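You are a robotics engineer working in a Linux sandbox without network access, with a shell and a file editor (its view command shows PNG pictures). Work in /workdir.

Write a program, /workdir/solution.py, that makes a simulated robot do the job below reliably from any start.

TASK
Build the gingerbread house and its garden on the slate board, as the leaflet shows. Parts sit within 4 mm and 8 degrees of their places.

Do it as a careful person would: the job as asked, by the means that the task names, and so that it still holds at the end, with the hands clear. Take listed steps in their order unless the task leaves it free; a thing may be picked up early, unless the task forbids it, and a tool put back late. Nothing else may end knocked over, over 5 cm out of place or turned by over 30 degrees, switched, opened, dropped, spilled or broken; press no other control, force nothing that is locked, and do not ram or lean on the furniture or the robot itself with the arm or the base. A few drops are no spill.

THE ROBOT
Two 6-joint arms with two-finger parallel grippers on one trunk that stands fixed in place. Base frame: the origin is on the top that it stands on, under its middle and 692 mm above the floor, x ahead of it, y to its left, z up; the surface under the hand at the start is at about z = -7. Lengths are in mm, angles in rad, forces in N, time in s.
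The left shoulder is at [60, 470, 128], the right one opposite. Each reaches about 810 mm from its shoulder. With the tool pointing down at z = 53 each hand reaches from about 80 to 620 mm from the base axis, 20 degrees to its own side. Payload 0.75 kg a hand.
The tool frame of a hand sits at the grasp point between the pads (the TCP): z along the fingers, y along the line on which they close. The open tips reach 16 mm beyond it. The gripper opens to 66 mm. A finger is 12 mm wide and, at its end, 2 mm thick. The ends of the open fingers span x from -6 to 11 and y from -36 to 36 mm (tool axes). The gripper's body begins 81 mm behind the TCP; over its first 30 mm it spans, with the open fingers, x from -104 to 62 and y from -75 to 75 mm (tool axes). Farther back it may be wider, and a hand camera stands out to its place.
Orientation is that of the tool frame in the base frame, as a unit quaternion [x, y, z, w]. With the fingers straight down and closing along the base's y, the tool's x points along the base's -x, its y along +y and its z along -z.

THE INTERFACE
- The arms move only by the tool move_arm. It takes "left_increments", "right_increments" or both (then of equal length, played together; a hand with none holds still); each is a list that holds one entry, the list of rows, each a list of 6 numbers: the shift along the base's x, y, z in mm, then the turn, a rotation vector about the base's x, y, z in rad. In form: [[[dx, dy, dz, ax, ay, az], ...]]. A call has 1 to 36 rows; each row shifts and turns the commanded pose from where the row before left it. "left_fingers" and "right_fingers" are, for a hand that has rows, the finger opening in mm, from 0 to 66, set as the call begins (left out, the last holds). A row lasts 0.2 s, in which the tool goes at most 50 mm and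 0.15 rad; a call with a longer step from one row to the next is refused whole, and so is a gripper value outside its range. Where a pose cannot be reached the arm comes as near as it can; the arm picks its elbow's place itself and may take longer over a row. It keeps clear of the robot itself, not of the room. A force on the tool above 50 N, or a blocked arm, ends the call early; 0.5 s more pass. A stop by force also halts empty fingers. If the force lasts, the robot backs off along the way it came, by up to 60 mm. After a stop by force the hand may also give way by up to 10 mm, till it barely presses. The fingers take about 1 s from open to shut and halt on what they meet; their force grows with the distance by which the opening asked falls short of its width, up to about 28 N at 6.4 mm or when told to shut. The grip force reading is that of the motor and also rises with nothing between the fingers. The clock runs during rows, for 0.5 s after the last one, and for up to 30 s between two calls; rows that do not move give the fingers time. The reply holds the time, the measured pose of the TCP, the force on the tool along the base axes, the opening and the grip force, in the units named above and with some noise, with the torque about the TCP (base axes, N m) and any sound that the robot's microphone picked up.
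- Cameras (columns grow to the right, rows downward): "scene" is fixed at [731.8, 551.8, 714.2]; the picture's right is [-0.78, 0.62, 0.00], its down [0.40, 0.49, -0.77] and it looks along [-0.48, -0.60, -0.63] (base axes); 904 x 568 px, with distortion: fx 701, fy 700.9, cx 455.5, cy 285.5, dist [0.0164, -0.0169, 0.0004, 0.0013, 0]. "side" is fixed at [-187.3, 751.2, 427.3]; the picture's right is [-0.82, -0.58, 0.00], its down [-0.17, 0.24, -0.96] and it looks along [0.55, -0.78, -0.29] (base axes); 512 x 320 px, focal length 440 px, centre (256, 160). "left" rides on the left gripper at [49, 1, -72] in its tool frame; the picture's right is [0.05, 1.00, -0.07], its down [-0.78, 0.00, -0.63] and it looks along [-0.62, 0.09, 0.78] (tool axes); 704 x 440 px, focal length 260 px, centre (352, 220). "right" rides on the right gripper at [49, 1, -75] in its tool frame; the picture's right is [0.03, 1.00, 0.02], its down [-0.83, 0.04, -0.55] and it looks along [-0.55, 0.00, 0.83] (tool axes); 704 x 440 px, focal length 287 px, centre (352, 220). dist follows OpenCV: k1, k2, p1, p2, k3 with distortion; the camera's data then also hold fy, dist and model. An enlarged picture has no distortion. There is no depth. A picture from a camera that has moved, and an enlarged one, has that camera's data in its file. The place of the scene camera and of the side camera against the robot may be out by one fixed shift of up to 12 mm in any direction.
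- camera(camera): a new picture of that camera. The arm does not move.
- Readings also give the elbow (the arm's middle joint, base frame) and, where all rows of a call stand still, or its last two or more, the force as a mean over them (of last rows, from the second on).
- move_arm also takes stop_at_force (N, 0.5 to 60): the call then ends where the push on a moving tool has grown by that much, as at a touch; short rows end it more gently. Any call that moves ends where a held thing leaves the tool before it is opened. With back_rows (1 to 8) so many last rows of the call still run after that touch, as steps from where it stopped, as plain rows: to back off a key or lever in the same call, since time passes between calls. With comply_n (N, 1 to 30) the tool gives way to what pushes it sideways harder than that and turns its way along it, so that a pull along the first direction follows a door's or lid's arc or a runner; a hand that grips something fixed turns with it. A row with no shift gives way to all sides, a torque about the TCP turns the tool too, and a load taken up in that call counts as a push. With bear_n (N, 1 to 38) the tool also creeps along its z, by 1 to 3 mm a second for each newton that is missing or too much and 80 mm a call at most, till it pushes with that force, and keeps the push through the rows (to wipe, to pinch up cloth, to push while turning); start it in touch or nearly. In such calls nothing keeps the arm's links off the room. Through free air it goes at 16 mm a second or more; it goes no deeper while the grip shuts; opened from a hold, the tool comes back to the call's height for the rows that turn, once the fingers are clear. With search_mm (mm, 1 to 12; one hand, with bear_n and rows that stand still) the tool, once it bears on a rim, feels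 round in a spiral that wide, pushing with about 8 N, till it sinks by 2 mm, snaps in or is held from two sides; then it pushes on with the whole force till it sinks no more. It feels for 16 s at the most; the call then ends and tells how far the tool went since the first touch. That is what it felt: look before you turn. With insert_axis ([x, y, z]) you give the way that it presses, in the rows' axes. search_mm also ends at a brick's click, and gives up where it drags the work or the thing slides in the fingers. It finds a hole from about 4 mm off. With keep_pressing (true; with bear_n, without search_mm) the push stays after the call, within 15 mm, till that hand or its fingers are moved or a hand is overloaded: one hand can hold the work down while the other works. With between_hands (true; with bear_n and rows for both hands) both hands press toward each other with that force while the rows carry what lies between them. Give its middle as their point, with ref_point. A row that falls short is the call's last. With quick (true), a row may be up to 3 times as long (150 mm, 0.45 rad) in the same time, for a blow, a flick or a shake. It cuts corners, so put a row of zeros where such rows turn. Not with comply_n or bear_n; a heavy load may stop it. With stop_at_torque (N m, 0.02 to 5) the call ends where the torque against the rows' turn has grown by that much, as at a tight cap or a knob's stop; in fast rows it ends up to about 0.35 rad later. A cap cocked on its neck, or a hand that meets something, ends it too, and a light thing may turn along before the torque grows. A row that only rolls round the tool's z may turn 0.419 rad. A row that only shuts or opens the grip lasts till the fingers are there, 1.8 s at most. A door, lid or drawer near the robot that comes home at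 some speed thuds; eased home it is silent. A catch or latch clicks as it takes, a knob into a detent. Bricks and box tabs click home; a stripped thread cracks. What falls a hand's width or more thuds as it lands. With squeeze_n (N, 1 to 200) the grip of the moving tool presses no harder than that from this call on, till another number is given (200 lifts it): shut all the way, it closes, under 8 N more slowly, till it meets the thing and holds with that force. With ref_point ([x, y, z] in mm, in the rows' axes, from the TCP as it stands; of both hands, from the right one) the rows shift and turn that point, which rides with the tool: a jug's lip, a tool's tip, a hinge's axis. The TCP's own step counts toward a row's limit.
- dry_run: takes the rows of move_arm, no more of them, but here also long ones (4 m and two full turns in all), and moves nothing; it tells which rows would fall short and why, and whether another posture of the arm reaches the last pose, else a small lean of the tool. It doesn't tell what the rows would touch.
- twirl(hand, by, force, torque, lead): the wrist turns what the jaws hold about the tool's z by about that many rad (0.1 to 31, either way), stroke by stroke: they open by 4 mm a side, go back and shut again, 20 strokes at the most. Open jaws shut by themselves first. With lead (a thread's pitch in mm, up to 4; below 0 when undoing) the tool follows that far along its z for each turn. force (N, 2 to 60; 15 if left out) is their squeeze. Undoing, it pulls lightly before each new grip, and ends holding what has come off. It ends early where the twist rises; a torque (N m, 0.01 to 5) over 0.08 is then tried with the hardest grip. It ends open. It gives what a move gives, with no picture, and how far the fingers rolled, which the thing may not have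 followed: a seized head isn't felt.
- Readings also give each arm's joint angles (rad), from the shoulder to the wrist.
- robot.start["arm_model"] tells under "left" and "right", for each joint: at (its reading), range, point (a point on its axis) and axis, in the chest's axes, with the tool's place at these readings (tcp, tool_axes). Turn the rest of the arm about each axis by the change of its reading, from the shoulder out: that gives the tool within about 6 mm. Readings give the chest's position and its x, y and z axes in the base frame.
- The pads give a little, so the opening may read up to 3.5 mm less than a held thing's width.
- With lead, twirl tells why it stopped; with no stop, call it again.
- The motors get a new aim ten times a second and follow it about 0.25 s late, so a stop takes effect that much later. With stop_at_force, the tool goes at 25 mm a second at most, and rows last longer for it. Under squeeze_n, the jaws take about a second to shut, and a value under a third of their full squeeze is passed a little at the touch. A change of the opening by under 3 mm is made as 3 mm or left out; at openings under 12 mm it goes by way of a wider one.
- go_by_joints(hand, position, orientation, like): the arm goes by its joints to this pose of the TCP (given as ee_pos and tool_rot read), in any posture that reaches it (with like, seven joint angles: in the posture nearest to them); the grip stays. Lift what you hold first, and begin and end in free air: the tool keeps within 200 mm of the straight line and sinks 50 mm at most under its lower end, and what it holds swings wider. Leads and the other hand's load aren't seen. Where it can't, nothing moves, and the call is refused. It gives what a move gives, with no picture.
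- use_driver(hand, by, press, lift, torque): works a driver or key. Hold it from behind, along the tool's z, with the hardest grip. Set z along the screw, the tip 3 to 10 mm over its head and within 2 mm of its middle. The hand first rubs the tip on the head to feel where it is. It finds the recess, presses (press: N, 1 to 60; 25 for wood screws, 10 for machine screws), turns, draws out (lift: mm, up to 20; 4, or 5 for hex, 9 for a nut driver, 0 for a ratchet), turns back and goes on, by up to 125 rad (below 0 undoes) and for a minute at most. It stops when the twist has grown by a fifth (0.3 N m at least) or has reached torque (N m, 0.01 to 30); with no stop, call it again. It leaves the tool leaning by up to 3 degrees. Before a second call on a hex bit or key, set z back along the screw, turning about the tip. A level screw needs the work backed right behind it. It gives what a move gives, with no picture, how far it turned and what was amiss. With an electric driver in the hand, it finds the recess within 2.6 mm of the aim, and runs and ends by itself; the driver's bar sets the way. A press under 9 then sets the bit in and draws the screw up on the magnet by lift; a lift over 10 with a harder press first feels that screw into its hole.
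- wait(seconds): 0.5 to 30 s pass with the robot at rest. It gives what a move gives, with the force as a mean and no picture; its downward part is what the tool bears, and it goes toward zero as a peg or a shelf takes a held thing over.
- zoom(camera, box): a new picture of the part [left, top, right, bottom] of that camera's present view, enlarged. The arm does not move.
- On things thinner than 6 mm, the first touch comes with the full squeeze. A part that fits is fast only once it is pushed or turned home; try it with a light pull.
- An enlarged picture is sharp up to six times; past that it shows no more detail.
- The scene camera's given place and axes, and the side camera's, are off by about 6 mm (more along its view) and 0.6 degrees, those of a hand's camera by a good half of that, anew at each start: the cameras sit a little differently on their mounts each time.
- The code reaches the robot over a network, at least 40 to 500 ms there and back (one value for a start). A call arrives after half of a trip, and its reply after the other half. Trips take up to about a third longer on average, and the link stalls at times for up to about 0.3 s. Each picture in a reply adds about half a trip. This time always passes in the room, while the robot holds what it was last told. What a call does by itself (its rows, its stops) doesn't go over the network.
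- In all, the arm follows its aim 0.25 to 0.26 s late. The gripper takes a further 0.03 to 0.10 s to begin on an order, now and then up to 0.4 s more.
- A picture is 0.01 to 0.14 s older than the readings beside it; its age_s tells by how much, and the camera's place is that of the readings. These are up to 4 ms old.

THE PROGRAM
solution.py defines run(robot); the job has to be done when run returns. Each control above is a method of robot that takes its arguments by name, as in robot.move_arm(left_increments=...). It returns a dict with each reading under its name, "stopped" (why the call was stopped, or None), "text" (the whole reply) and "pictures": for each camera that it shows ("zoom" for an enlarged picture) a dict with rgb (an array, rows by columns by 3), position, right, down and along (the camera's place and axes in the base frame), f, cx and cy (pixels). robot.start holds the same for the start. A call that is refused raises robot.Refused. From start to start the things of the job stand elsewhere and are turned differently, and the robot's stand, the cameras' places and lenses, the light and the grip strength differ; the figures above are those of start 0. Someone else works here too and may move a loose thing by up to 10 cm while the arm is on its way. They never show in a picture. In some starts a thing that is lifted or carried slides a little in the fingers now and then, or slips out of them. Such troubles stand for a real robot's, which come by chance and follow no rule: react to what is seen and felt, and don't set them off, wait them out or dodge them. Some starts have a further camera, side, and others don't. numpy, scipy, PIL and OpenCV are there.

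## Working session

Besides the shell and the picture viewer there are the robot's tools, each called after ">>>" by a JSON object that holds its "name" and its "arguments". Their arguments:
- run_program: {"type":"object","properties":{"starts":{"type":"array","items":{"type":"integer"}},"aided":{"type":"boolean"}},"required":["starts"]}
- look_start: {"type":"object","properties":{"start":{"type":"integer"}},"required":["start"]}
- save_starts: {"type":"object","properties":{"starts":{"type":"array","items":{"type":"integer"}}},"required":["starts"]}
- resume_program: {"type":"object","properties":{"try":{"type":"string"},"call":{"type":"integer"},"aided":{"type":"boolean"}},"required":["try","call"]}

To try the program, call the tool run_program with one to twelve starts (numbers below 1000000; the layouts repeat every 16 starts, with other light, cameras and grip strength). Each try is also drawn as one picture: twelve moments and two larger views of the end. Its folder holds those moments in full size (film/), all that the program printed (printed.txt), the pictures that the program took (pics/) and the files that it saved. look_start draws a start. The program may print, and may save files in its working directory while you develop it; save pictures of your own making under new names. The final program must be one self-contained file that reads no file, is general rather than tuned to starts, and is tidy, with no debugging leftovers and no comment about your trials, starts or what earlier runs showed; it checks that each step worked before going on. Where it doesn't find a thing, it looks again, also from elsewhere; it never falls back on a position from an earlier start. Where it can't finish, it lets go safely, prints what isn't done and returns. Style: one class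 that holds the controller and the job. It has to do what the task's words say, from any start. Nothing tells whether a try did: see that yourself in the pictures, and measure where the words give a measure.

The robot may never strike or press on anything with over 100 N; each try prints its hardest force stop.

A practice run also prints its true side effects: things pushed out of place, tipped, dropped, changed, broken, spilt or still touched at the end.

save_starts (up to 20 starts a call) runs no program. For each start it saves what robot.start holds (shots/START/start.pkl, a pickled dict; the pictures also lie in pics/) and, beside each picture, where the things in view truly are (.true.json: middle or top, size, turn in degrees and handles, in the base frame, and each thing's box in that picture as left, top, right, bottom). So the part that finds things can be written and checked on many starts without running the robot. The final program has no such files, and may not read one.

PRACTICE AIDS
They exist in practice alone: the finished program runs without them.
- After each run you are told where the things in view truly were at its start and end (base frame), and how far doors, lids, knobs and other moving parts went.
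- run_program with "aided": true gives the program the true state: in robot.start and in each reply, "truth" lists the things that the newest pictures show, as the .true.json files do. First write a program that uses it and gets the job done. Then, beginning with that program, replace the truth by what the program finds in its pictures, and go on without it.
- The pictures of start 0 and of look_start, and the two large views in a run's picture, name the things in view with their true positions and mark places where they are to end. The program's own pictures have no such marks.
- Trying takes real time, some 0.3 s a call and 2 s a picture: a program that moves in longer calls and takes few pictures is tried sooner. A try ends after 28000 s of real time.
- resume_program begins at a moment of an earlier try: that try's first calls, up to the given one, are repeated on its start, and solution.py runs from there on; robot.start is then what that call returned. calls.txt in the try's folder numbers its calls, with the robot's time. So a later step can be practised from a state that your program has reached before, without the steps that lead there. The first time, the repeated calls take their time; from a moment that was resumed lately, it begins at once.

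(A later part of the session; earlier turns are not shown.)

```bash
cd /workdir && cat src/40_state.py src/50_see.py
```

```text
# ---------------------------------------------------------------------------------------- the builder

# How a thing may sit, as shifts along and turns about its own axes: the standard deviations of its pose, and how
# far it is searched for when it seems to have been displaced.
ON_TABLE = np.array([(2, 2, 0.2, 0.001, 0.001, 0.016), (40, 40, 0, 0, 0, 0.25)])
IN_SLOT = np.array([(1.5, 0.4, 0.2, 0.015, 0.003, 0.006), (25, 1, 1, 0.13, 0.02, 0.02)])
IN_HAND = np.array([(2, 0.6, 2, 0.015, 0.035, 0.015), (14, 0, 14, 0, 0.3, 0)])
IN_PLACE = np.array([(0.8, 0.5, 0.6, 0.015, 0.006, 0.01), (8, 5, 9, 0.17, 0.1, 0.08)])
LYING = np.array([(3, 3, 0.2, 0, 0.002, 0.04), (20, 20, 0, 0, 0, 0.2)])
PROPPED = np.array([(3, 3, 2, 0, 0.04, 0.04), (15, 12, 7, 0, 0.18, 0.15)])
NUDGED = np.array([0.7, 0.7, 0, 0, 0, 0.004])
ROOM_CELL, TALLEST = 8.0, 260.0  # the cells of the map of other things, and how tall those may be
BERTH = 16.0  # the clearance that is kept on long ways
OPENING, STANDOFF = 18.0, 42.0  # the fingers' opening round a part, and from how far they come to it
SQUEEZE, TOUCH = 14.0, 4.0  # the grip on a part, and the downward force that counts as a touch
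WIDE = 66.0  # the fingers' opening for looking
JOINT_NOISE = np.array([0.7, 0.7, 0.7, 1.0, 1.0, 1.0]) * 1e-3
CAMERA_ERRORS = np.array([6, 6, 9, 0.012, 0.012, 0.012])
ARM_ERRORS = np.r_[[0.045] * 6,  # the joints' zeros
                   0, 0.012, 0.008, 0.005, 0.005, 0,  # their give under the arm's weight
                   4, 4, 4, 0.008, 0.008, 0,  # the place of the shoulder
                   3.5, 3.5, 3.5, 0.006, 0.006, 0.006,  # the seat of the hand's camera
                   JOINT_NOISE]  # what the joints' readings miss just now
# The left hand's stations for looking over the table: x, y, z, and its heading, lean and roll in degrees.
STATIONS = [(300, 200, 310, 0, 0, 0), (190, 220, 320, 100, 28, 0), (280, 240, 320, 55, 25, 10),
            (370, 380, 330, 0, -28, 0), (290, 150, 330, -5, -28, 0), (190, 210, 310, -10, 8, -12),
            (310, 210, 310, -90, 12, 0), (330, 210, 320, -150, 25, -15), (310, 330, 320, -185, 38, 0)]


class Builder:
    """The controller and the job."""

    def __init__(self, robot):
        self.robot = robot
        self.random = np.random.default_rng(0)
        self.shapes = kit_shapes()
        self.hand_outline = prism(HAND_OUTLINE, 1, TABLE, spacing=50)
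        self.state, self.covariance = np.array([1.0, -6.0]), np.diag([0.04, 8.0]) ** 2
        self.cameras = {}
        self.arms = [self.make_arm("left", 1), self.make_arm("right", -1)]
        for name, data in robot.start["pictures"].items():
            arm = next((arm for arm in self.arms if arm.name == name), None)
            self.cameras[name] = Record(
                name=name, arm=arm, f=data["f"], centre=np.array([data["cx"], data["cy"]]),
                size=np.array(data["rgb"].shape[1::-1]),
                mount=(inverse(self.as_read(arm, arm.q)) if arm else np.eye(4)) @ camera_pose(data),
                index=arm.index[18:24] if arm else self.add_states(CAMERA_ERRORS), sound=bool(arm))
        self.things = []  # those whose places are known
        self.room, self.rooms, self.surveyed = None, [], False
        self.board, self.candy, self.leaflet, self.rest, self.trial = map(
            self.add_thing, ("board", "candy stick", "leaflet", "stick rest", "fence"))
        self.racks = [self.add_thing("wide rack"), self.add_thing("narrow rack")]
        for rack in self.racks:
            rack.stock, rack.studied = [self.add_thing(kind) for kind in rack.shape.contents], False
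        self.parts = self.racks[0].stock + self.racks[1].stock + [self.candy]
        self.places = [Record(step=step, kind=kind, on=self.board, pose=pose, gates=gates, play=IN_PLACE)
                       for step, entries in enumerate(LEAFLET) for kind, pose, gates in entries]

    def make_arm(self, name, side):
        arm = Record(name=name, side=side, shoulder=shift(SHOULDER * (1, side, 1)), held=None,
                     index=self.add_states(ARM_ERRORS), lead_doubt=100.0, claim=np.zeros((0, 6)))
        self.read(arm, self.robot.start)
        arm.command = shift(self.as_read(arm, arm.q)[:3, 3]) @ turn(1, np.pi)
        arm.lead = step_between(self.aim(arm, arm.q, 0), arm.command)
        return arm

    def read(self, arm, reply):
        mirror = np.array([-arm.side, 1, 1, -arm.side, 1, -arm.side])
        arm.q = np.delete(reply[arm.name + "_joint angles"], 2) * mirror
        arm.gap = reply[arm.name + "_finger_gap"]
        frames = link_frames(arm.q)
        axes = frames[range(6), :3, JOINT_AXES]
        torques = (np.cross(axes, frames[3, :3, 3] - frames[:, :3, 3]) @ reply[arm.name + "_ft_force"] / 1000
                   + axes @ reply[arm.name + "_wrist_torque"])
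        arm.effort = (TARE * joint_loads(arm.q) - torques) / STIFFNESS  # how far each motor pulls ahead of its joint

    def other(self, arm):
        return self.arms[arm is self.arms[0]]

    # ------------------------------------------------------------------------------- the filter's state

    @property
    def scale(self):
        return self.state[0]

    @property
    def table(self):
        return self.state[1]

    def add_states(self, deviations):
        index = len(self.state) + np.arange(len(deviations))
        self.state = np.pad(self.state, (0, len(index)))
        self.covariance = np.pad(self.covariance, (0, len(index)))
        self.loosen(index, deviations)
        return index

    def loosen(self, index, deviations):
        self.covariance[index, index] += np.square(deviations)

    def forget(self, index, deviations):
        self.state[index] = self.covariance[index] = self.covariance[:, index] = 0
        self.loosen(index, deviations)

    def add_thing(self, kind):
        return Record(kind=kind, shape=self.shapes[kind], index=self.add_states(np.zeros(6)), on=None, arm=None,
                      place=None, astray=False, shown=0, matched=0.0)

    def put(self, thing, pose, play, on=None, arm=None, pivot=np.zeros(3)):
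        """Takes the thing to be at this pose, riding on another thing, in a hand or on the table."""
        self.remove(thing)
        self.things.append(thing)
        thing.on, thing.arm, thing.pivot, thing.play = on, arm, pivot, play
        thing.seat = inverse(self.carrier_pose(thing)) @ pose @ shift(pivot)
        if on:
            thing.seat[:3, 3] /= self.scale
        if arm:
            arm.held = thing
        self.forget(thing.index, play[0])

    def remove(self, thing):
        """Takes the thing's whereabouts to be unknown."""
        self.things = [other for other in self.things if other is not thing]
        if thing.arm:
            thing.arm.held = None
        thing.on = thing.arm = thing.place = None

    def riders(self, thing):
        return [other for other in self.things if other.on is thing]

    def as_read(self, arm, q):
        """The tool's pose as the robot itself reckons it from these joint readings."""
        return arm.shoulder @ link_frames(q)[..., 5, :, :]

    def joint_errors(self, arm, q):
        errors = self.state[arm.index]
        return errors[:6] + errors[6:12] * joint_loads(q) + errors[24:]

    def arm_base(self, arm):
        return arm.shoulder @ twist(self.state[arm.index[12:18]])

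    def links(self, arm, q):
        """Where the links truly are at these joint readings."""
        return self.arm_base(arm) @ link_frames(q + self.joint_errors(arm, q))

    def tool(self, arm):
        return self.links(arm, arm.q)[5]

    def joints_for(self, arm, tool):
        """The joint readings at which the tool truly has this pose, or these poses."""
        q = solve_joints(inverse(self.arm_base(arm)) @ tool)
        return q - self.joint_errors(arm, q - self.state[arm.index[:6]])

    def carrier_pose(self, thing):
        return self.pose(thing.on) if thing.on else self.tool(thing.arm) if thing.arm else shift(self.table * Z)

    def sized(self, pose):
        """A pose whose place is given at the kit's nominal size, at its true size."""
        return shift(pose[:3, 3] * (self.scale - 1)) @ pose

    def pose(self, thing):
        seat = self.sized(thing.seat) if thing.on else thing.seat
        return self.carrier_pose(thing) @ seat @ twist(self.state[thing.index]) @ shift(-thing.pivot)

    def model(self, thing):
        """Maps the thing's nominal shape into the base frame."""
        return self.pose(thing) * (self.scale, self.scale, self.scale, 1)

    def middle(self, thing):
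        return carry(self.model(thing), thing.shape.middle)

    def lens_pose(self, camera, q=None):
        base = self.links(camera.arm, camera.arm.q if q is None else q)[5] if camera.arm else np.eye(4)
        return base @ camera.mount @ twist(self.state[camera.index])

    def tool_motion(self, arm, q):
        """How the tool moves with each entry of the state: six rows of a twist and one of growth."""
        links = self.links(arm, q)
        axes = links[range(6), :3, JOINT_AXES]
        joints = np.r_[np.cross(links[:, :3, 3], axes).T, axes.T]
        motion = np.zeros((7, len(self.state)))
        motion[:6, arm.index] = np.c_[joints, joints * joint_loads(q), adjoint(self.arm_base(arm)),
                                      np.zeros((6, 6)), joints]
        return motion

    def lens_motion(self, picture):
        camera = picture.camera
        motion = self.tool_motion(camera.arm, picture.q) if camera.arm else np.zeros((7, len(self.state)))
        motion[:6, camera.index] = adjoint(picture.pose)
        return motion

    def thing_motion(self, thing):
        pose = self.pose(thing)
        if thing.on:
            motion = self.thing_motion(thing.on)
        else:
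            motion = self.tool_motion(thing.arm, thing.arm.q) if thing.arm else np.zeros((7, len(self.state)))
            motion[2, 1] = not thing.arm
            motion[[0, 1, 2, 6], 0] = np.r_[-pose[:3, 3], 1] / self.scale
        motion[:6, thing.index] = adjoint(pose @ shift(thing.pivot))
        return motion

    def correct(self, prior, tracks):
        """One Kalman step from the prior state; gives the new state and its covariance."""
        information, pull = np.zeros_like(self.covariance), np.zeros_like(prior)
        for track in tracks:
            weighted = track.rows.T * track.weights
            gathered = weighted @ track.rows @ track.motion
            information += track.motion.T @ gathered
            pull += track.motion.T @ (weighted @ track.offsets + gathered @ (track.state - prior))
        covariance = np.linalg.solve(np.eye(len(prior)) + self.covariance @ information, self.covariance)
        return prior + covariance @ pull, (covariance + covariance.T) / 2

    # ------------------------------------------------------------------------------------------ seeing

    def snap(self, name, points=None, rim=25):
        """A picture from a camera, enlarged onto the points if any are given; None if it can't see them."""
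        camera = self.cameras[name]
        pose = self.lens_pose(camera)
        low, high = np.zeros(2), camera.size
        if points is not None:
            pixels, depth = project(Record(pose=pose, f=camera.f, centre=camera.centre), points)
            if not in_frame(camera, pixels, depth).any():
                return None
            half = np.maximum(np.ptp(pixels, axis=0) / 2 + rim * camera.f / max(depth.mean(), 50), camera.size / 12)
            half = camera.size * min((half / camera.size).max(), 0.5)
            middle = np.clip((pixels.min(0) + pixels.max(0)) / 2, half, camera.size - half)
            low, high = middle - half, middle + half
        data = self.robot.zoom(camera=name, box=[int(round(v)) for v in (*low, *high)])["pictures"]["zoom"]
        return self.develop(camera, data)

    def develop(self, camera, data):
        rgb = cv2.GaussianBlur(np.asarray(data["rgb"], np.float32), (0, 0), 0.7)
        return Record(camera=camera, rgb=rgb, tones=tones(rgb), f=data["f"],
                      centre=np.array([data["cx"], data["cy"]]) - 0.5, size=np.array(rgb.shape[1::-1]),
                      q=camera.arm.q if camera.arm else None, stands=self.stands(), pose=self.lens_pose(camera))

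    def stands(self):
        return [(arm, arm.q, arm.gap) for arm in self.arms]

    def behind_robot(self, eye, points, stands):
        """Which of the points the arms hide from the eye."""
        hidden = np.zeros(len(points), bool)
        for arm, q, gap in stands:
            back = inverse(self.links(arm, q))
            eyes, ends = carry(back, eye), carry(back, points)
            own = length(eyes[5]) < 110
            for link, planes in LINK_SOLIDS[:5] if own else LINK_SOLIDS:
                hidden |= crosses(planes, eyes[link], ends[link], 5)
            for side, planes in FINGER_SOLIDS:
                hidden |= crosses(planes, eyes[5] - Y * side * gap / 2, ends[5] - Y * side * gap / 2, 1.2 if own else 2.5)
        return hidden

    def first_hits(self, eye, points):
        """How far behind each point the eye's ray meets a thing (below 0: before it), and its stuff."""
        first, stuff = np.full(len(points), np.inf), np.full(len(points), TABLE)
        for thing in self.things:
            back = inverse(self.model(thing))
            at, met = shape_hits(thing.shape, carry(back, eye), (points - eye) @ back[:3, :3].T)
            first, stuff = np.minimum(at, first), np.where(at < first, met, stuff)
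        return (first - 1) * length(points - eye), stuff

    def edge_points(self, thing, eye, samples):
        """Where these samples of the thing's edges show from the eye, and their normals across the view.
        A normal leads out of the thing, or at a crease away from the face that looks upwards."""
        model = self.model(thing)
        point, along, first, second = np.moveaxis(thing.shape.edges[samples] @ model[:3, :3].T / self.scale, 1, 0)
        point = point * self.scale + model[:3, 3]
        view = unit(point - eye)
        crease = dot(first, view) * dot(second, view) > 0
        outward = np.where(crease[:, None], np.sign(first - second)[:, 2:] * (second - first), first + second)
        normal = unit(np.cross(along, view))
        normal *= np.sign(dot(normal, outward))[:, None]
        bulge = np.where(crease[:, None], unit(first + second), normal) - (first + second) / (1 + dot(first, second))[:, None]
        return point + thing.shape.bevel[samples, None] * self.scale * bulge, normal

    def outlines(self, picture, things, most=140):
        """For each of the things, the samples of its edges that should stand out in the picture."""
        eye, drafts = picture.pose[:3, 3], []
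        for thing in things:
            model = self.model(thing)
            point, along, first, second = np.moveaxis(thing.shape.edges, 1, 0)
            view, up = unit(point - carry(inverse(model), eye)), unit(model[2, :3])
            shown = np.array([dot(first, view), dot(second, view)])
            rise = np.array([first @ up, second @ up])
            lit = ((rise > 0.6) & (shown < -0.25)).any(0) & np.isin(thing.shape.stuff, (GINGER, WOOD))
            crease = lit & (shown < -0.2).all(0) & (rise.min(0) < 0.3)
            pixels, depth = project(picture, carry(model, point))
            samples = np.flatnonzero(((shown[0] * shown[1] < 0) | crease) & (np.abs(dot(along, view)) < 0.95)
                                     & in_frame(picture, pixels, depth) & (depth < 2.2 * picture.f))
            limit = most * (2 + 3 * (len(thing.shape.solids) > 1))
            if len(samples) > limit:
                samples = samples[np.linspace(0, len(samples) - 1, limit).astype(int)]
            if len(samples):
                drafts.append((thing, samples, crease[samples], lit[samples], *self.edge_points(thing, eye, samples)))
        if not drafts:
            return []
        beside = np.concatenate([point + 1.2 * normal * ~crease[:, None] for _, _, crease, _, point, normal in drafts])
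        gaps, stuffs = self.first_hits(eye, beside)
        gaps[self.behind_robot(eye, beside, picture.stands)] = -np.inf
        cuts, found = np.cumsum([len(draft[1]) for draft in drafts])[:-1], []
        for (thing, samples, crease, lit, point, normal), gap, behind in zip(drafts, np.split(gaps, cuts), np.split(stuffs, cuts)):
            stuff = thing.shape.stuff[samples]
            step = crease | (lit & (behind == stuff) & (gap > 3))
            cues = np.where(step, LIT, CUES[stuff, behind])
            kept = (cues != NO_CUE) & (gap > np.where(stuff == CLIP, 2, -2))
            if kept.sum() >= 4:
                found.append(Record(thing=thing, picture=picture, samples=samples[kept], cues=cues[kept],
                                    points=point[kept], normals=normal[kept]))
        return found

    def linearise(self, track):
        """Works out how the track's points move across their normals, in pixels, as the state changes."""
        picture = track.picture
        track.pixels, depth = project(picture, track.points)
        flat = (track.normals @ picture.pose[:3, :3])[:, :2]
        track.across, track.grain = unit(flat), picture.f / depth
        gain = track.normals * (track.grain / length(flat))[:, None]
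        track.rows = np.c_[gain, np.cross(track.points, gain), dot(gain, track.points)]
        track.motion = self.thing_motion(track.thing) - self.lens_motion(picture)
        track.state = self.state

    def fuse(self, pictures, things):
        """Fits the state to the things' outlines in the pictures. Each thing is left with the count of its
        edge samples that should show and the share that did; things that don't match are left out."""
        for picture in pictures:
            picture.pose = self.lens_pose(picture.camera, picture.q)
        tracks = [track for picture in pictures for track in self.outlines(picture, things)]
        prior = self.state
        for thing in things:
            thing.shown, thing.matched = 0, 0.0
        while tracks:
            covariance = self.settle_tracks(pictures, tracks)
            for thing in things:
                hits = [track.hits for track in tracks if track.thing is thing]
                if hits:
                    thing.shown, thing.matched = sum(map(len, hits)), np.concatenate(hits).mean()
            for picture in pictures:
                picture.matched = np.concatenate([[0]] + [track.hits for track in tracks if track.picture is picture]).mean()
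            sound = [track for track in tracks if track.picture.camera.arm or track.picture.matched > 0.55]
            if len(sound) == len(tracks):
                sound = [track for track in tracks if track.thing.matched > 0.4]
            if len(sound) == len(tracks):
                self.covariance = covariance
                break
            tracks, self.state = sound, prior
        for picture in pictures:
            picture.pose = self.lens_pose(picture.camera, picture.q)
        return tracks

    def settle_tracks(self, pictures, tracks):
        """Draws the outlines onto the edges near them, with an ever narrower reach."""
        prior = self.state
        for round_, breadth in enumerate(np.geomspace(1.3, 0.06, 9)):
            for picture in pictures if round_ % 3 == 0 else ():
                picture.pose = self.lens_pose(picture.camera, picture.q)
            for track in tracks:
                if round_ % 3 == 0:
                    track.points, track.normals = self.edge_points(track.thing, track.picture.pose[:3, 3], track.samples)
                    self.linearise(track)
                    doubt = track.motion @ self.covariance @ track.motion.T
                    track.doubt = np.minimum(np.sqrt(np.abs(dot(track.rows @ doubt, track.rows))), 16)
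                    track.noise = np.hypot(0.45, 0.15 * track.grain)
                    reach = (2.2 * breadth * track.doubt + 3 * track.noise).max() + 1
                    track.where, track.fit = edge_candidates(track.picture, track.pixels, track.across, track.cues, reach)
                width = np.hypot(1.5 * track.noise, breadth * track.doubt)
                expected = track.rows @ (track.motion @ (self.state - track.state))
                votes = track.fit * np.exp(-0.5 * ((track.where - expected[:, None]) / width[:, None]) ** 2)
                total = votes.sum(1)
                track.offsets, track.hits = dot(votes, track.where) / (total + 1e-12), total > 0.12
                track.weights = total / (total + 0.15) * (1.5 / width) ** 2 / (1 + len(total) / 40)
            self.state, covariance = self.correct(prior, tracks)
        return covariance

    def outline_scores(self, tracks, motions, width):
        """For each rigid motion of the tracks' outlines, the summed contrast across them."""
        total = np.zeros(len(motions))
        for track in tracks:
            picture = track.picture
            reach = np.maximum(width, 1.3 * length(track.points - picture.pose[:3, 3]) / picture.f)[:, None]
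            lens = np.c_[np.eye(3)[:, :2] * picture.f, np.r_[picture.centre, 1]] @ inverse(picture.pose)[:3]
            views = (lens @ motions).astype(np.float32).reshape(-1, 4)
            pixels = []
            for points in (track.points - reach * track.normals, track.points + reach * track.normals):
                seen = (views @ np.c_[points, np.ones(len(points))].T.astype(np.float32)).reshape(len(motions), 3, -1)
                pixels.append(np.moveaxis(seen[:, :2] / np.maximum(seen[:, 2:], 1), 1, -1))
            total += contrast(picture, *pixels, track.cues).sum(1)
        return total

    def search(self, things, pictures, frame, spread, count=1200):
        """The rigid motion of the things, within about this spread along and about the frame's axes, that
        lays their outlines best on the pictures; and the mean contrast there."""
        tracks = [track for picture in pictures for track in self.outlines(picture, things, 25 + 60 // len(things))]
        if not tracks:
            return np.eye(4), 0.0
        tries = self.random.uniform(-1, 1, (count, 6))
        tries *= np.abs(tries) * spread
        tries[0] = 0
        for width, share in ((3.0, 0.15), (2.2, 0.08), (1.5, 0.04), (1.0, 0.02), (0.7, 0)):
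            scores = self.outline_scores(tracks, frame @ twist(tries) @ inverse(frame), width)
            best = tries[np.argsort(-scores)[:10]]
            tries = np.r_[best, np.repeat(best, 18, 0) + self.random.normal(size=(180, 6)) * spread * share]
        return frame @ twist(best[0]) @ inverse(frame), scores.max() / sum(len(track.cues) for track in tracks)
```

```bash
cd /workdir && cat src/70_move.py src/80_plan.py
```

```text
    # ------------------------------------------------------------------------------------------ moving

    def aim(self, arm, q, effort):
        """The command that holds these joint readings with this effort, but for the arm's own lead."""
        return self.as_read(arm, q + np.clip(effort, -joint_slack(q), joint_slack(q)) - SAG * joint_loads(q))

    def rows_for(self, arm, way):
        """The rows that lead through these joint readings, with each joint's friction taken up."""
        rows, sense = [], np.zeros(6)
        for before, q in zip([arm.q, *way], way):
            sense = np.clip(sense + (q - before) / 0.002, -1, 1)
            aim = self.aim(arm, q, sense * joint_slack(q))
            aim = shift(aim[:3, 3]) @ twist(arm.lead) @ shift(-aim[:3, 3]) @ aim
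            row = step_between(arm.command, aim)
            count = int(max(length(row[:3]) / 49, length(row[3:]) / 0.149)) + 1
            rows += [row / count] * count
            arm.command = aim
            arm.lead_doubt += length((q - before) * JOINT_REACH) / 250
        return np.array(rows)

    def play(self, moves, touching=False, **options):
        """Runs the rows of one arm or of both together. Unless it may be touching something, an arm learns
        how far its command has to lead it. Raises RuntimeError if an arm was stopped."""
        count = max(len(rows) for _, rows in moves)
        padded = {arm.name + "_increments": np.pad(rows, ((0, count - len(rows)), (0, 0))) for arm, rows in moves}
        for first in range(0, count, 36):
            reply = self.robot.move_arm(**{key: [rows[first:first + 36].tolist()] for key, rows in padded.items()}, **options)
            halted = reply["stopped"] or "out of reach" in reply["text"]
            if halted:
                break
        for arm in self.arms:
            self.read(arm, reply)
        for arm, _ in moves:
            self.forget(arm.index[24:], JOINT_NOISE)
            if halted:
                arm.command, arm.lead_doubt = self.as_read(arm, arm.q), 100.0
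            if halted or not (touching or self.pressure(arm) > TOUCH):
                arm.lead_doubt /= arm.lead_doubt + 1
                arm.lead += arm.lead_doubt * (step_between(self.aim(arm, arm.q, arm.effort), arm.command) - arm.lead)
        if halted:
            raise RuntimeError("an arm was stopped: %s" % (reply["stopped"] or "out of reach"))
        if not touching and any(self.pressure(arm) > 2.5 * TOUCH for arm, _ in moves):
            raise RuntimeError("an arm came down on something")

    def lever(self, arm):
        return length(link_frames(arm.q)[5, :2, 3])

    def pressure(self, arm):
        """How hard the hand presses down, from the shoulder's torque beyond its friction."""
        return (arm.effort - joint_slack(arm.q))[1] * STIFFNESS[1] * 1000 / self.lever(arm)

    def set_fingers(self, arm, opening):
        """Opens the fingers so far, or at 0 shuts them gently, and waits till they are at rest."""
        for _ in range(4):
            gap = arm.gap
            if abs(gap - opening) > 2:
                self.play([(arm, np.zeros((1, 6)))], True, squeeze_n=200 if gap > 13 < opening else SQUEEZE,
                          **{arm.name + "_fingers": opening})
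            if abs(arm.gap - gap) < 1:
                break

    def paced(self, arm, nodes, pace=42.0):
        """Joint readings along straight lines through the nodes, a row apart, with a soft start and end."""
        fine = np.concatenate([np.linspace(a, b, 40) for a, b in zip([arm.q, *nodes], nodes)])
        poses = self.as_read(arm, fine)
        steps = step_between(poses[:-1], poses[1:])
        gone = np.r_[0, np.cumsum(np.maximum(length(steps[:, :3]) / pace, length(steps[:, 3:]) / 0.145) + 1e-9)]
        ramp = np.arange(1, int(gone[-1]) + 4) / 3
        marks = np.cumsum(np.minimum(np.minimum(ramp, ramp[::-1]), 1))
        return np.stack([np.interp(marks / marks[-1] * gone[-1], gone, joint) for joint in fine.T], -1)

    def steer(self, arm, tool, touching=False):
        """Moves the tool straight towards this true pose; gives what is left of the way."""
        start = self.tool(arm)
        step = step_between(start, tool)
        count = int(max(length(step[:3]) / 7, length(step[3:]) / 0.08)) + 1
        way = self.joints_for(arm, blend(start, tool, np.arange(count + 1) / count))
        self.play([(arm, self.rows_for(arm, way[1:] + arm.q - way[0]))], touching)
        return step_between(self.tool(arm), tool)

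    def settle(self, arm, tool, tolerance, touching=False):
        """Steers the tool until it is within the tolerances along its own x, y and z, or bears on something."""
        for _ in range(4):
            left = step_between(self.tool(arm), tool)
            there = (np.abs(left[:3] @ tool[:3, :3]) < tolerance).all() and length(left[3:]) < 0.015
            if there or self.pressure(arm) > TOUCH:
                break
            self.steer(arm, tool, touching)

    def lower(self, arm, tool_at, start, end, boldness=1.0):
        """Lowers the tool from level to level, by strides that are harmless for the arm's stiffness at this
        reach. Tells whether it got to the end without being held up."""
        stride = boldness * np.clip(self.lever(arm) ** 2 / 50e3, 1.8, 3.6)
        for level in np.linspace(start, end, int(max(start - end, 0) / stride) + 2)[1:]:
            if all(self.pressure_after(arm, tool_at(level)) > 6.4 for _ in range(2)):
                return False
        return True

    def pressure_after(self, arm, tool):
        """Steers the tool; gives how hard it then presses, with each mm that it stays too high counted as 2 N."""
        return -2 * self.steer(arm, tool, True)[2] + self.pressure(arm)

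    # --------------------------------------------------------------------------------------- clearances

    def hand_balls(self, gap, part=None, seat=None):
        """Balls that fill the fingers, and outline the part that they hold at this seat."""
        balls = finger_balls(gap)
        if part is None:
            return balls
        rim = carry(seat, part.shape.rim[:, :3] * self.scale)
        load = np.concatenate([rim, np.broadcast_to(part.shape.rim[:, 3:], rim.shape[:-1] + (1,))], -1)
        return np.concatenate([np.broadcast_to(balls, rim.shape[:-2] + balls.shape), load], -2)

    def body(self, arm, q, hand=None):
        """The centres and radii of balls that fill the arm at these joint readings; its hand is as it is
        now unless other balls are given for it."""
        if hand is None:
            hand = self.hand_balls(arm.gap, arm.held, arm.held and inverse(self.tool(arm)) @ self.pose(arm.held))
        links = self.links(arm, q)
        frames = links[:, LINK_BALLS[:, 0].astype(int)]
        centres = (frames[..., :3, :3] @ LINK_BALLS[:, 1:4, None])[..., 0] + frames[..., :3, 3]
        radii = np.r_[LINK_BALLS[:, 4] + 3, hand.reshape(-1, *hand.shape[-2:])[0, :, 3]]
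        return np.concatenate([centres, carry(links[:, 5], hand[..., :3])], 1), radii

    def room_at(self, points):
        """How far the points are from what the map holds."""
        cells = (points - np.r_[MAP_LOW, self.table + ROOM_CELL / 2]) / ROOM_CELL
        mapped = ndimage.map_coordinates(self.room, np.moveaxis(cells, -1, 0), order=1, mode="nearest")
        return np.minimum(mapped, MAP_HIGH[1] + 60 - np.abs(points[..., 1]))

    def clearance(self, arm, q, hand=None, spared=(), alone=False):
        """How far the arm keeps from everything but the spared things, at each of these joint readings.
        Unless it is alone, that includes the other arm and the postures which that arm has claimed."""
        centres, radii = self.body(arm, q, hand)
        free = np.minimum(centres[..., 2] - self.table, self.room_at(centres))
        own = length(centres[:, FIRST_HAND:, None] - centres[:, None, :FIRST_FOREARM]) - radii[:FIRST_FOREARM]
        free[:, FIRST_HAND:] = np.minimum(free[:, FIRST_HAND:], own.min(-1))
        for thing in self.things:
            if thing.arm is None and not among(thing, spared):
                near = length(centres - self.middle(thing)) - radii < length(thing.shape.high - thing.shape.middle) + 50
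                local = carry(inverse(self.model(thing)), centres[near])
                free[near] = np.minimum(free[near], shape_distance(thing.shape, local) * self.scale)
        if not alone:
            other = self.other(arm)
            stands, widths = self.body(other, np.r_[[other.q], other.claim])
            for stand in stands:
                free = np.minimum(free, (cdist(centres.reshape(-1, 3), stand) - widths).min(1).reshape(free.shape))
        return np.minimum((free - radii)[:, FIRST_MOVING:].min(1), 45)

    def high_postures(self, arm, count):
        """Random joint readings with the hand well above the table."""
        places = self.random.uniform((150, -120, 190), (480, 520, 360), (count, 3)) * (1, arm.side, 1)
        outward = np.arctan2(places[:, 1] - arm.shoulder[1, 3], places[:, 0] - arm.shoulder[0, 3])
        lean, roll = self.random.uniform((0, -2.6), (1.0, 2.6), (count, 2)).T
        q = self.joints_for(arm, shift(places) @ turn(2, outward) @ turn(1, np.pi - lean) @ turn(2, roll))
        return q[joint_room(q) > 0.05]

    def route(self, arm, goal, alone=False, care=0.75):
        """The corners of a clear path to these joint readings, or None."""
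        ends = np.array([arm.q, goal])
        tools = self.links(arm, ends)[:, 5]
        near = [shift(up * Z) @ tools @ shift(-back * Z) for up in (0, 30, 70, 120, 180) for back in (0, 40, 90)][1:]
        near = np.r_[self.joints_for(arm, np.concatenate(near)), ends - (0, 0.2, 0, 0, 0, 0), ends - (0, 0.4, 0, 0, 0, 0)]
        far = self.high_postures(arm, 40)
        far[::2, 5] = ends[:, 5].mean()
        nodes = np.r_[ends, near[joint_room(near) > 0], far[joint_room(far) > 0]]
        free = self.clearance(arm, nodes, alone=alone)
        kept = (free > min(free[:2].min() + 2, BERTH) * care / 0.75) | (np.arange(len(nodes)) < 2)
        nodes, free = nodes[kept], free[kept]
        spans = cdist(nodes * JOINT_REACH, nodes * JOINT_REACH)
        costs, checked = spans + 25, set()
        for _ in range(150):
            before = dijkstra(costs, indices=0, return_predecessors=True)[1]
            if before[1] < 0:
                break
            path = [1]
            while path[0]:
                path.insert(0, before[path[0]])
            for a, b in set(zip(path, path[1:])) - checked:
                shares = np.linspace(0, 1, int(spans[a, b] / 12) + 3)
                way = nodes[a] + np.outer(shares, nodes[b] - nodes[a])
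                needed = np.minimum(free[a] + 0.06 * spans[a, b] * shares, free[b] + 0.06 * spans[a, b] * shares[::-1])
                needed = np.minimum(np.minimum(care * needed, needed) - 1, BERTH)
                if joint_room(way).min() < min(0, joint_room(ends).min()) or (
                        self.clearance(arm, way, alone=alone) < needed)[1:-1].any():
                    costs[a, b] = costs[b, a] = np.inf
                    break
                checked.add((a, b))
            else:
                return nodes[path[1:]]
        return self.route(arm, goal, alone, care / 2) if care > 0.5 else None

    def travel(self, arm, *goals, meeting=False):
        """Takes the arm to the first of these joint readings that it can get to. Unless they are to meet,
        the other arm makes way if it has to."""
        for goal in goals:
            if meeting or self.clearance(arm, goal[None]) > min(self.clearance(arm, goal[None], alone=True) - 1, BERTH):
                nodes = self.route(arm, goal)
                if nodes is not None:
                    break
        else:
            nodes = None if meeting else self.route(arm, goals[0], alone=True)
            if nodes is None:
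                raise RuntimeError("no clear way for the %s arm" % arm.name)
            self.make_way(self.other(arm), self.paced(arm, nodes)[::-2])
        self.play([(arm, self.rows_for(arm, self.paced(arm, nodes)))])

    def approach(self, arm, tools, meeting=False):
        """Takes the tool to the first of these poses, with the other arm clear of all of them."""
        postures = self.joints_for(arm, np.array(tools))
        other, arm.claim = self.other(arm), postures
        crowded = self.clearance(other, other.q[None]) < min(self.clearance(other, other.q[None], alone=True) - 1, BERTH)
        arm.claim = postures[:0]
        if crowded and not meeting:
            self.make_way(other, postures)
        self.travel(arm, postures[0], meeting=meeting)
        return postures

    def make_way(self, arm, postures):
        """Moves the arm clear of these postures of the other one."""
        other = self.other(arm)
        claim, other.claim = other.claim, np.r_[other.claim, postures]
        spots = np.r_[[arm.q], self.high_postures(arm, 200)]
        costs = length((spots - arm.q) * JOINT_REACH) - 30 * self.clearance(arm, spots)
        other.claim = claim[:0]
        nodes = next((nodes for nodes in (self.route(arm, spot) for spot in spots[np.argsort(costs)[:4]])
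                      if nodes is not None), None)
        other.claim = claim
        if nodes is None:
            raise RuntimeError("the %s arm can't make way" % arm.name)
        if length(nodes[-1] - arm.q):
            self.play([(arm, self.rows_for(arm, self.paced(arm, nodes)))])

    # ---------------------------------------------------------------------------------------- planning

    def grips(self, shape):
        """The ways to hold a part: the tool's poses in its frame, their costs, and which pairs leave room
        for both hands at once. The second half are the first ones turned about the part's upright axis."""
        if not hasattr(shape, "grips"):
            pads, leans = np.insert(shape.holds, 1, 0, axis=1) * self.scale, np.radians(np.arange(-90, 91, 10))
            poses = (shift(pads)[:, None] @ turn(1, np.pi + leans) @ shift(-PAD)).reshape(-1, 4, 4)
            costs = (np.abs(pads[:, :1]) / 70 + 0.5 * leans ** 2).ravel()
            outline = carry(inverse(poses), shape.edges[:, 0] * self.scale) - PAD
            depth = (-outline[..., 2] * (np.abs(outline[..., 0]) < 9)).max(1)
            fit = (depth < STANDOFF - 16) & (outline[..., 2].min(1) > -62)
            poses = np.r_[poses[fit], turn(2, np.pi) @ poses[fit]]
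            hands = carry(poses, rim_balls(np.array(HAND_OUTLINE), 0, 30)[:, :3])
            apart = np.array([polygon_distance(self.hand_outline, carry(back, hands)).min(1) for back in inverse(poses)])
            shape.grips = Record(poses=poses, costs=np.tile(costs[fit], 2), apart=np.minimum(apart, apart.T))
        return shape.grips

    def strain(self, arm, tools, hand, spared=(), least=1.0):
        """The cost of going through tool poses, given by stage and by candidate: infinite where one is out of
        reach or leaves less than the least clearance, and raised where it comes near to that."""
        q = self.joints_for(arm, tools)
        room, costs = joint_room(q).min(0), np.full(tools.shape[1], np.inf)
        fit = (room > 0) & (np.ptp(q, axis=0).max(-1) < 1.5)
        if fit.any():
            hand = hand[fit] if hand.ndim == 3 else hand
            free = np.min([self.clearance(arm, stage[fit], hand, spared, alone=True) for stage in q], 0)
            costs[fit] = np.where(free > least, 2 * np.exp((least - free) / (3 + least)), np.inf)
        return costs + 1.5 * np.exp(-np.abs(room) / 0.1) + np.exp((0.36 - q[..., 2].min(0)) / 0.2)

    def pick_costs(self, arm, part):
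        """For each grip, the cost of taking the part with it; a part in a hand has only the grip that it is in."""
        tools = self.pose(part) @ self.grips(part.shape).poses
        if part.arm:
            misses = length(step_between(tools, self.tool(arm)) * (1, 1, 1, 60, 60, 60))
            return np.where((misses == misses.min()) & (part.arm is arm), 0, np.inf)
        top = self.lift_height(part)
        stages = [tools @ shift(-back * Z) for back in (0, 18, STANDOFF)] + [shift(up * Z) @ tools for up in (top / 2, top)]
        return self.strain(arm, np.array(stages), finger_balls(self.opening(part)), [part])

    def lift_height(self, part):
        return max(part.place.gates if part.place else (), default=12) * self.scale + 24

    def opening(self, part):
        return OPENING + (part.shape.high[1] - THICK / 2) * 2

    def site(self, place):
        return self.pose(place.on) @ self.sized(place.pose) if place.on else place.pose

    def place_costs(self, arm, place, part):
        """For each grip, the cost of setting the part down with it, and where against the place it is let go."""
        grips = self.grips(part.shape).poses
        costs, ends = np.full(len(grips), np.inf), np.tile(np.eye(4), (len(grips), 1, 1))
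        fingers = np.concatenate([finger_balls(self.opening(part) - less) for less in (7, 12)])
        for rank, end in enumerate(RELEASES.get(place.kind, [np.eye(4)])):
            tools = self.site(place) @ end @ grips
            top = max(place.gates, default=0) * self.scale + 28 - end[2, 3]
            stages = [tools @ shift(-back * Z) for back in (0, 18, STANDOFF)] + [shift(up * Z) @ tools for up in (top / 2, top)]
            cost = self.strain(arm, np.array(stages), fingers, [part]) + 0.25 * rank
            ends[cost < costs], costs = end, np.minimum(cost, costs)
        return costs, ends

    def plan(self, place, part):
        """The cheapest way of the part to its place, as a cost, a chain of (arm, grip) with a handover between
        each two, and the pose against the place at which the part is let go."""
        grips = self.grips(part.shape)
        count = len(grips.poses)
        busy = np.array([[np.inf if arm.held and arm.held is not part else 0] for arm in self.arms])
        costs, ends = map(np.array, zip(*(self.place_costs(arm, place, part) for arm in self.arms)))
        turned = np.roll(costs, count // 2, 1)
        ends = np.where((turned < costs)[..., None, None], np.roll(ends, count // 2, 1) @ turn(2, np.pi), ends)
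        handover = np.where(grips.apart > 5, 2.2 + 2 * np.exp((5 - grips.apart) / 4), np.inf)
        ahead = [np.minimum(costs, turned) + grips.costs + busy]  # by the count of handovers still to come
        for _ in range(2):
            ahead.append((handover + ahead[-1][::-1, None]).min(-1) + 0.6 * grips.costs + busy)
        total = np.array(ahead) + [self.pick_costs(arm, part) for arm in self.arms]
        left, side, grip = np.unravel_index(total.argmin(), total.shape)
        chain = [(self.arms[side], grip)]
        for later in ahead[:left][::-1]:
            side = 1 - side
            grip = (handover[grip] + later[side]).argmin()
            chain.append((self.arms[side], grip))
        return Record(cost=total.min(), place=place, part=part, chain=chain, end=ends[side, grip])

    def meeting(self, giver, grip):
        """The giver's joint readings at which the other hand can take its part with this grip."""
        part, taker = giver.held, self.other(giver)
        held = inverse(self.pose(part)) @ self.tool(giver)
        down, across = unit(held[:3, 2] + grip[:3, 2]), unit(grip[:3, 2] - held[:3, 2]) * giver.side
        middle = shift((held[:3, 3] + grip[:3, 3]) / 2)
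        middle[:3, :3] = np.c_[np.cross(down, across), across, -down]
        spots = self.random.uniform((190, -120, 170, -0.5, -1.2, -0.7), (460, 120, 330, 0.5, 0.4, 0.7), (400, 6))
        poses = twist(spots) @ inverse(middle)
        costs = self.strain(giver, np.array([poses @ held, poses @ held @ shift(-STANDOFF * Z)]),
                            self.hand_balls(OPENING, part, inverse(held)), least=12)
        costs += self.strain(taker, np.array([poses @ grip, poses @ grip @ shift(-STANDOFF * Z)]),
                             finger_balls(OPENING), least=12)
        if not np.isfinite(costs.min()):
            raise RuntimeError("no room to hand the %s over" % part.kind)
        return self.joints_for(giver, poses[(costs + 0.4 * np.abs(spots[:, 4])).argmin()] @ held)

    def viewpoint(self, arm, points, facing, groups, taken=()):
        """The few joint readings from which the arm's camera best sees each group of things about these points.
        It should look along the direction facing, or against it, and not as in the pictures already taken."""
        camera, middle = self.cameras[arm.name], points.mean(0)
        nearest = 140 + 0.7 * length(points - middle).max()
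        heading, dip, roll, distance = self.random.uniform((-np.pi, 0.2, -np.pi, nearest), (np.pi, 1.4, np.pi, 520), (4000, 4)).T
        rays = shift(middle) @ turn(2, heading) @ turn(1, np.pi / 2 + dip) @ shift(-np.outer(distance, Z))
        q = self.joints_for(arm, rays @ turn(2, roll) @ turn(0, -0.25) @ inverse(camera.mount))
        worth = (2 * np.minimum(np.abs(rays[:, :3, 2] @ facing), 0.7) - distance / 250
                 - length((q - arm.q) * JOINT_REACH) / 900)
        for picture in taken:
            worth -= np.exp(-length(unit(middle - picture.pose[:3, 3]) - rays[:, :3, 2]) / 0.4)
        best = np.flatnonzero(joint_room(q) > 0.05)
        best = best[np.argsort(-worth[best])[:250]]
        best = best[self.clearance(arm, q[best], finger_balls(WIDE)) > 22][:36:3]
        if not len(best):
            raise RuntimeError("no view for the %s hand" % arm.name)
        other = self.other(arm)
        for i in best:
            view = Record(pose=self.lens_pose(camera, q[i]), f=camera.f * 2, centre=camera.centre * 2, size=camera.size * 2,
                          stands=[(arm, q[i], WIDE), (other, other.q, other.gap)])
            for group in groups:
                shown = [track.points for track in self.outlines(view, group)] + [np.zeros((0, 3))]
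                worth[i] += np.log(8 + (cdist(np.concatenate(shown), points).min(1) < 40).sum())
        return q[best[np.argsort(-worth[best])[:4]]]
```

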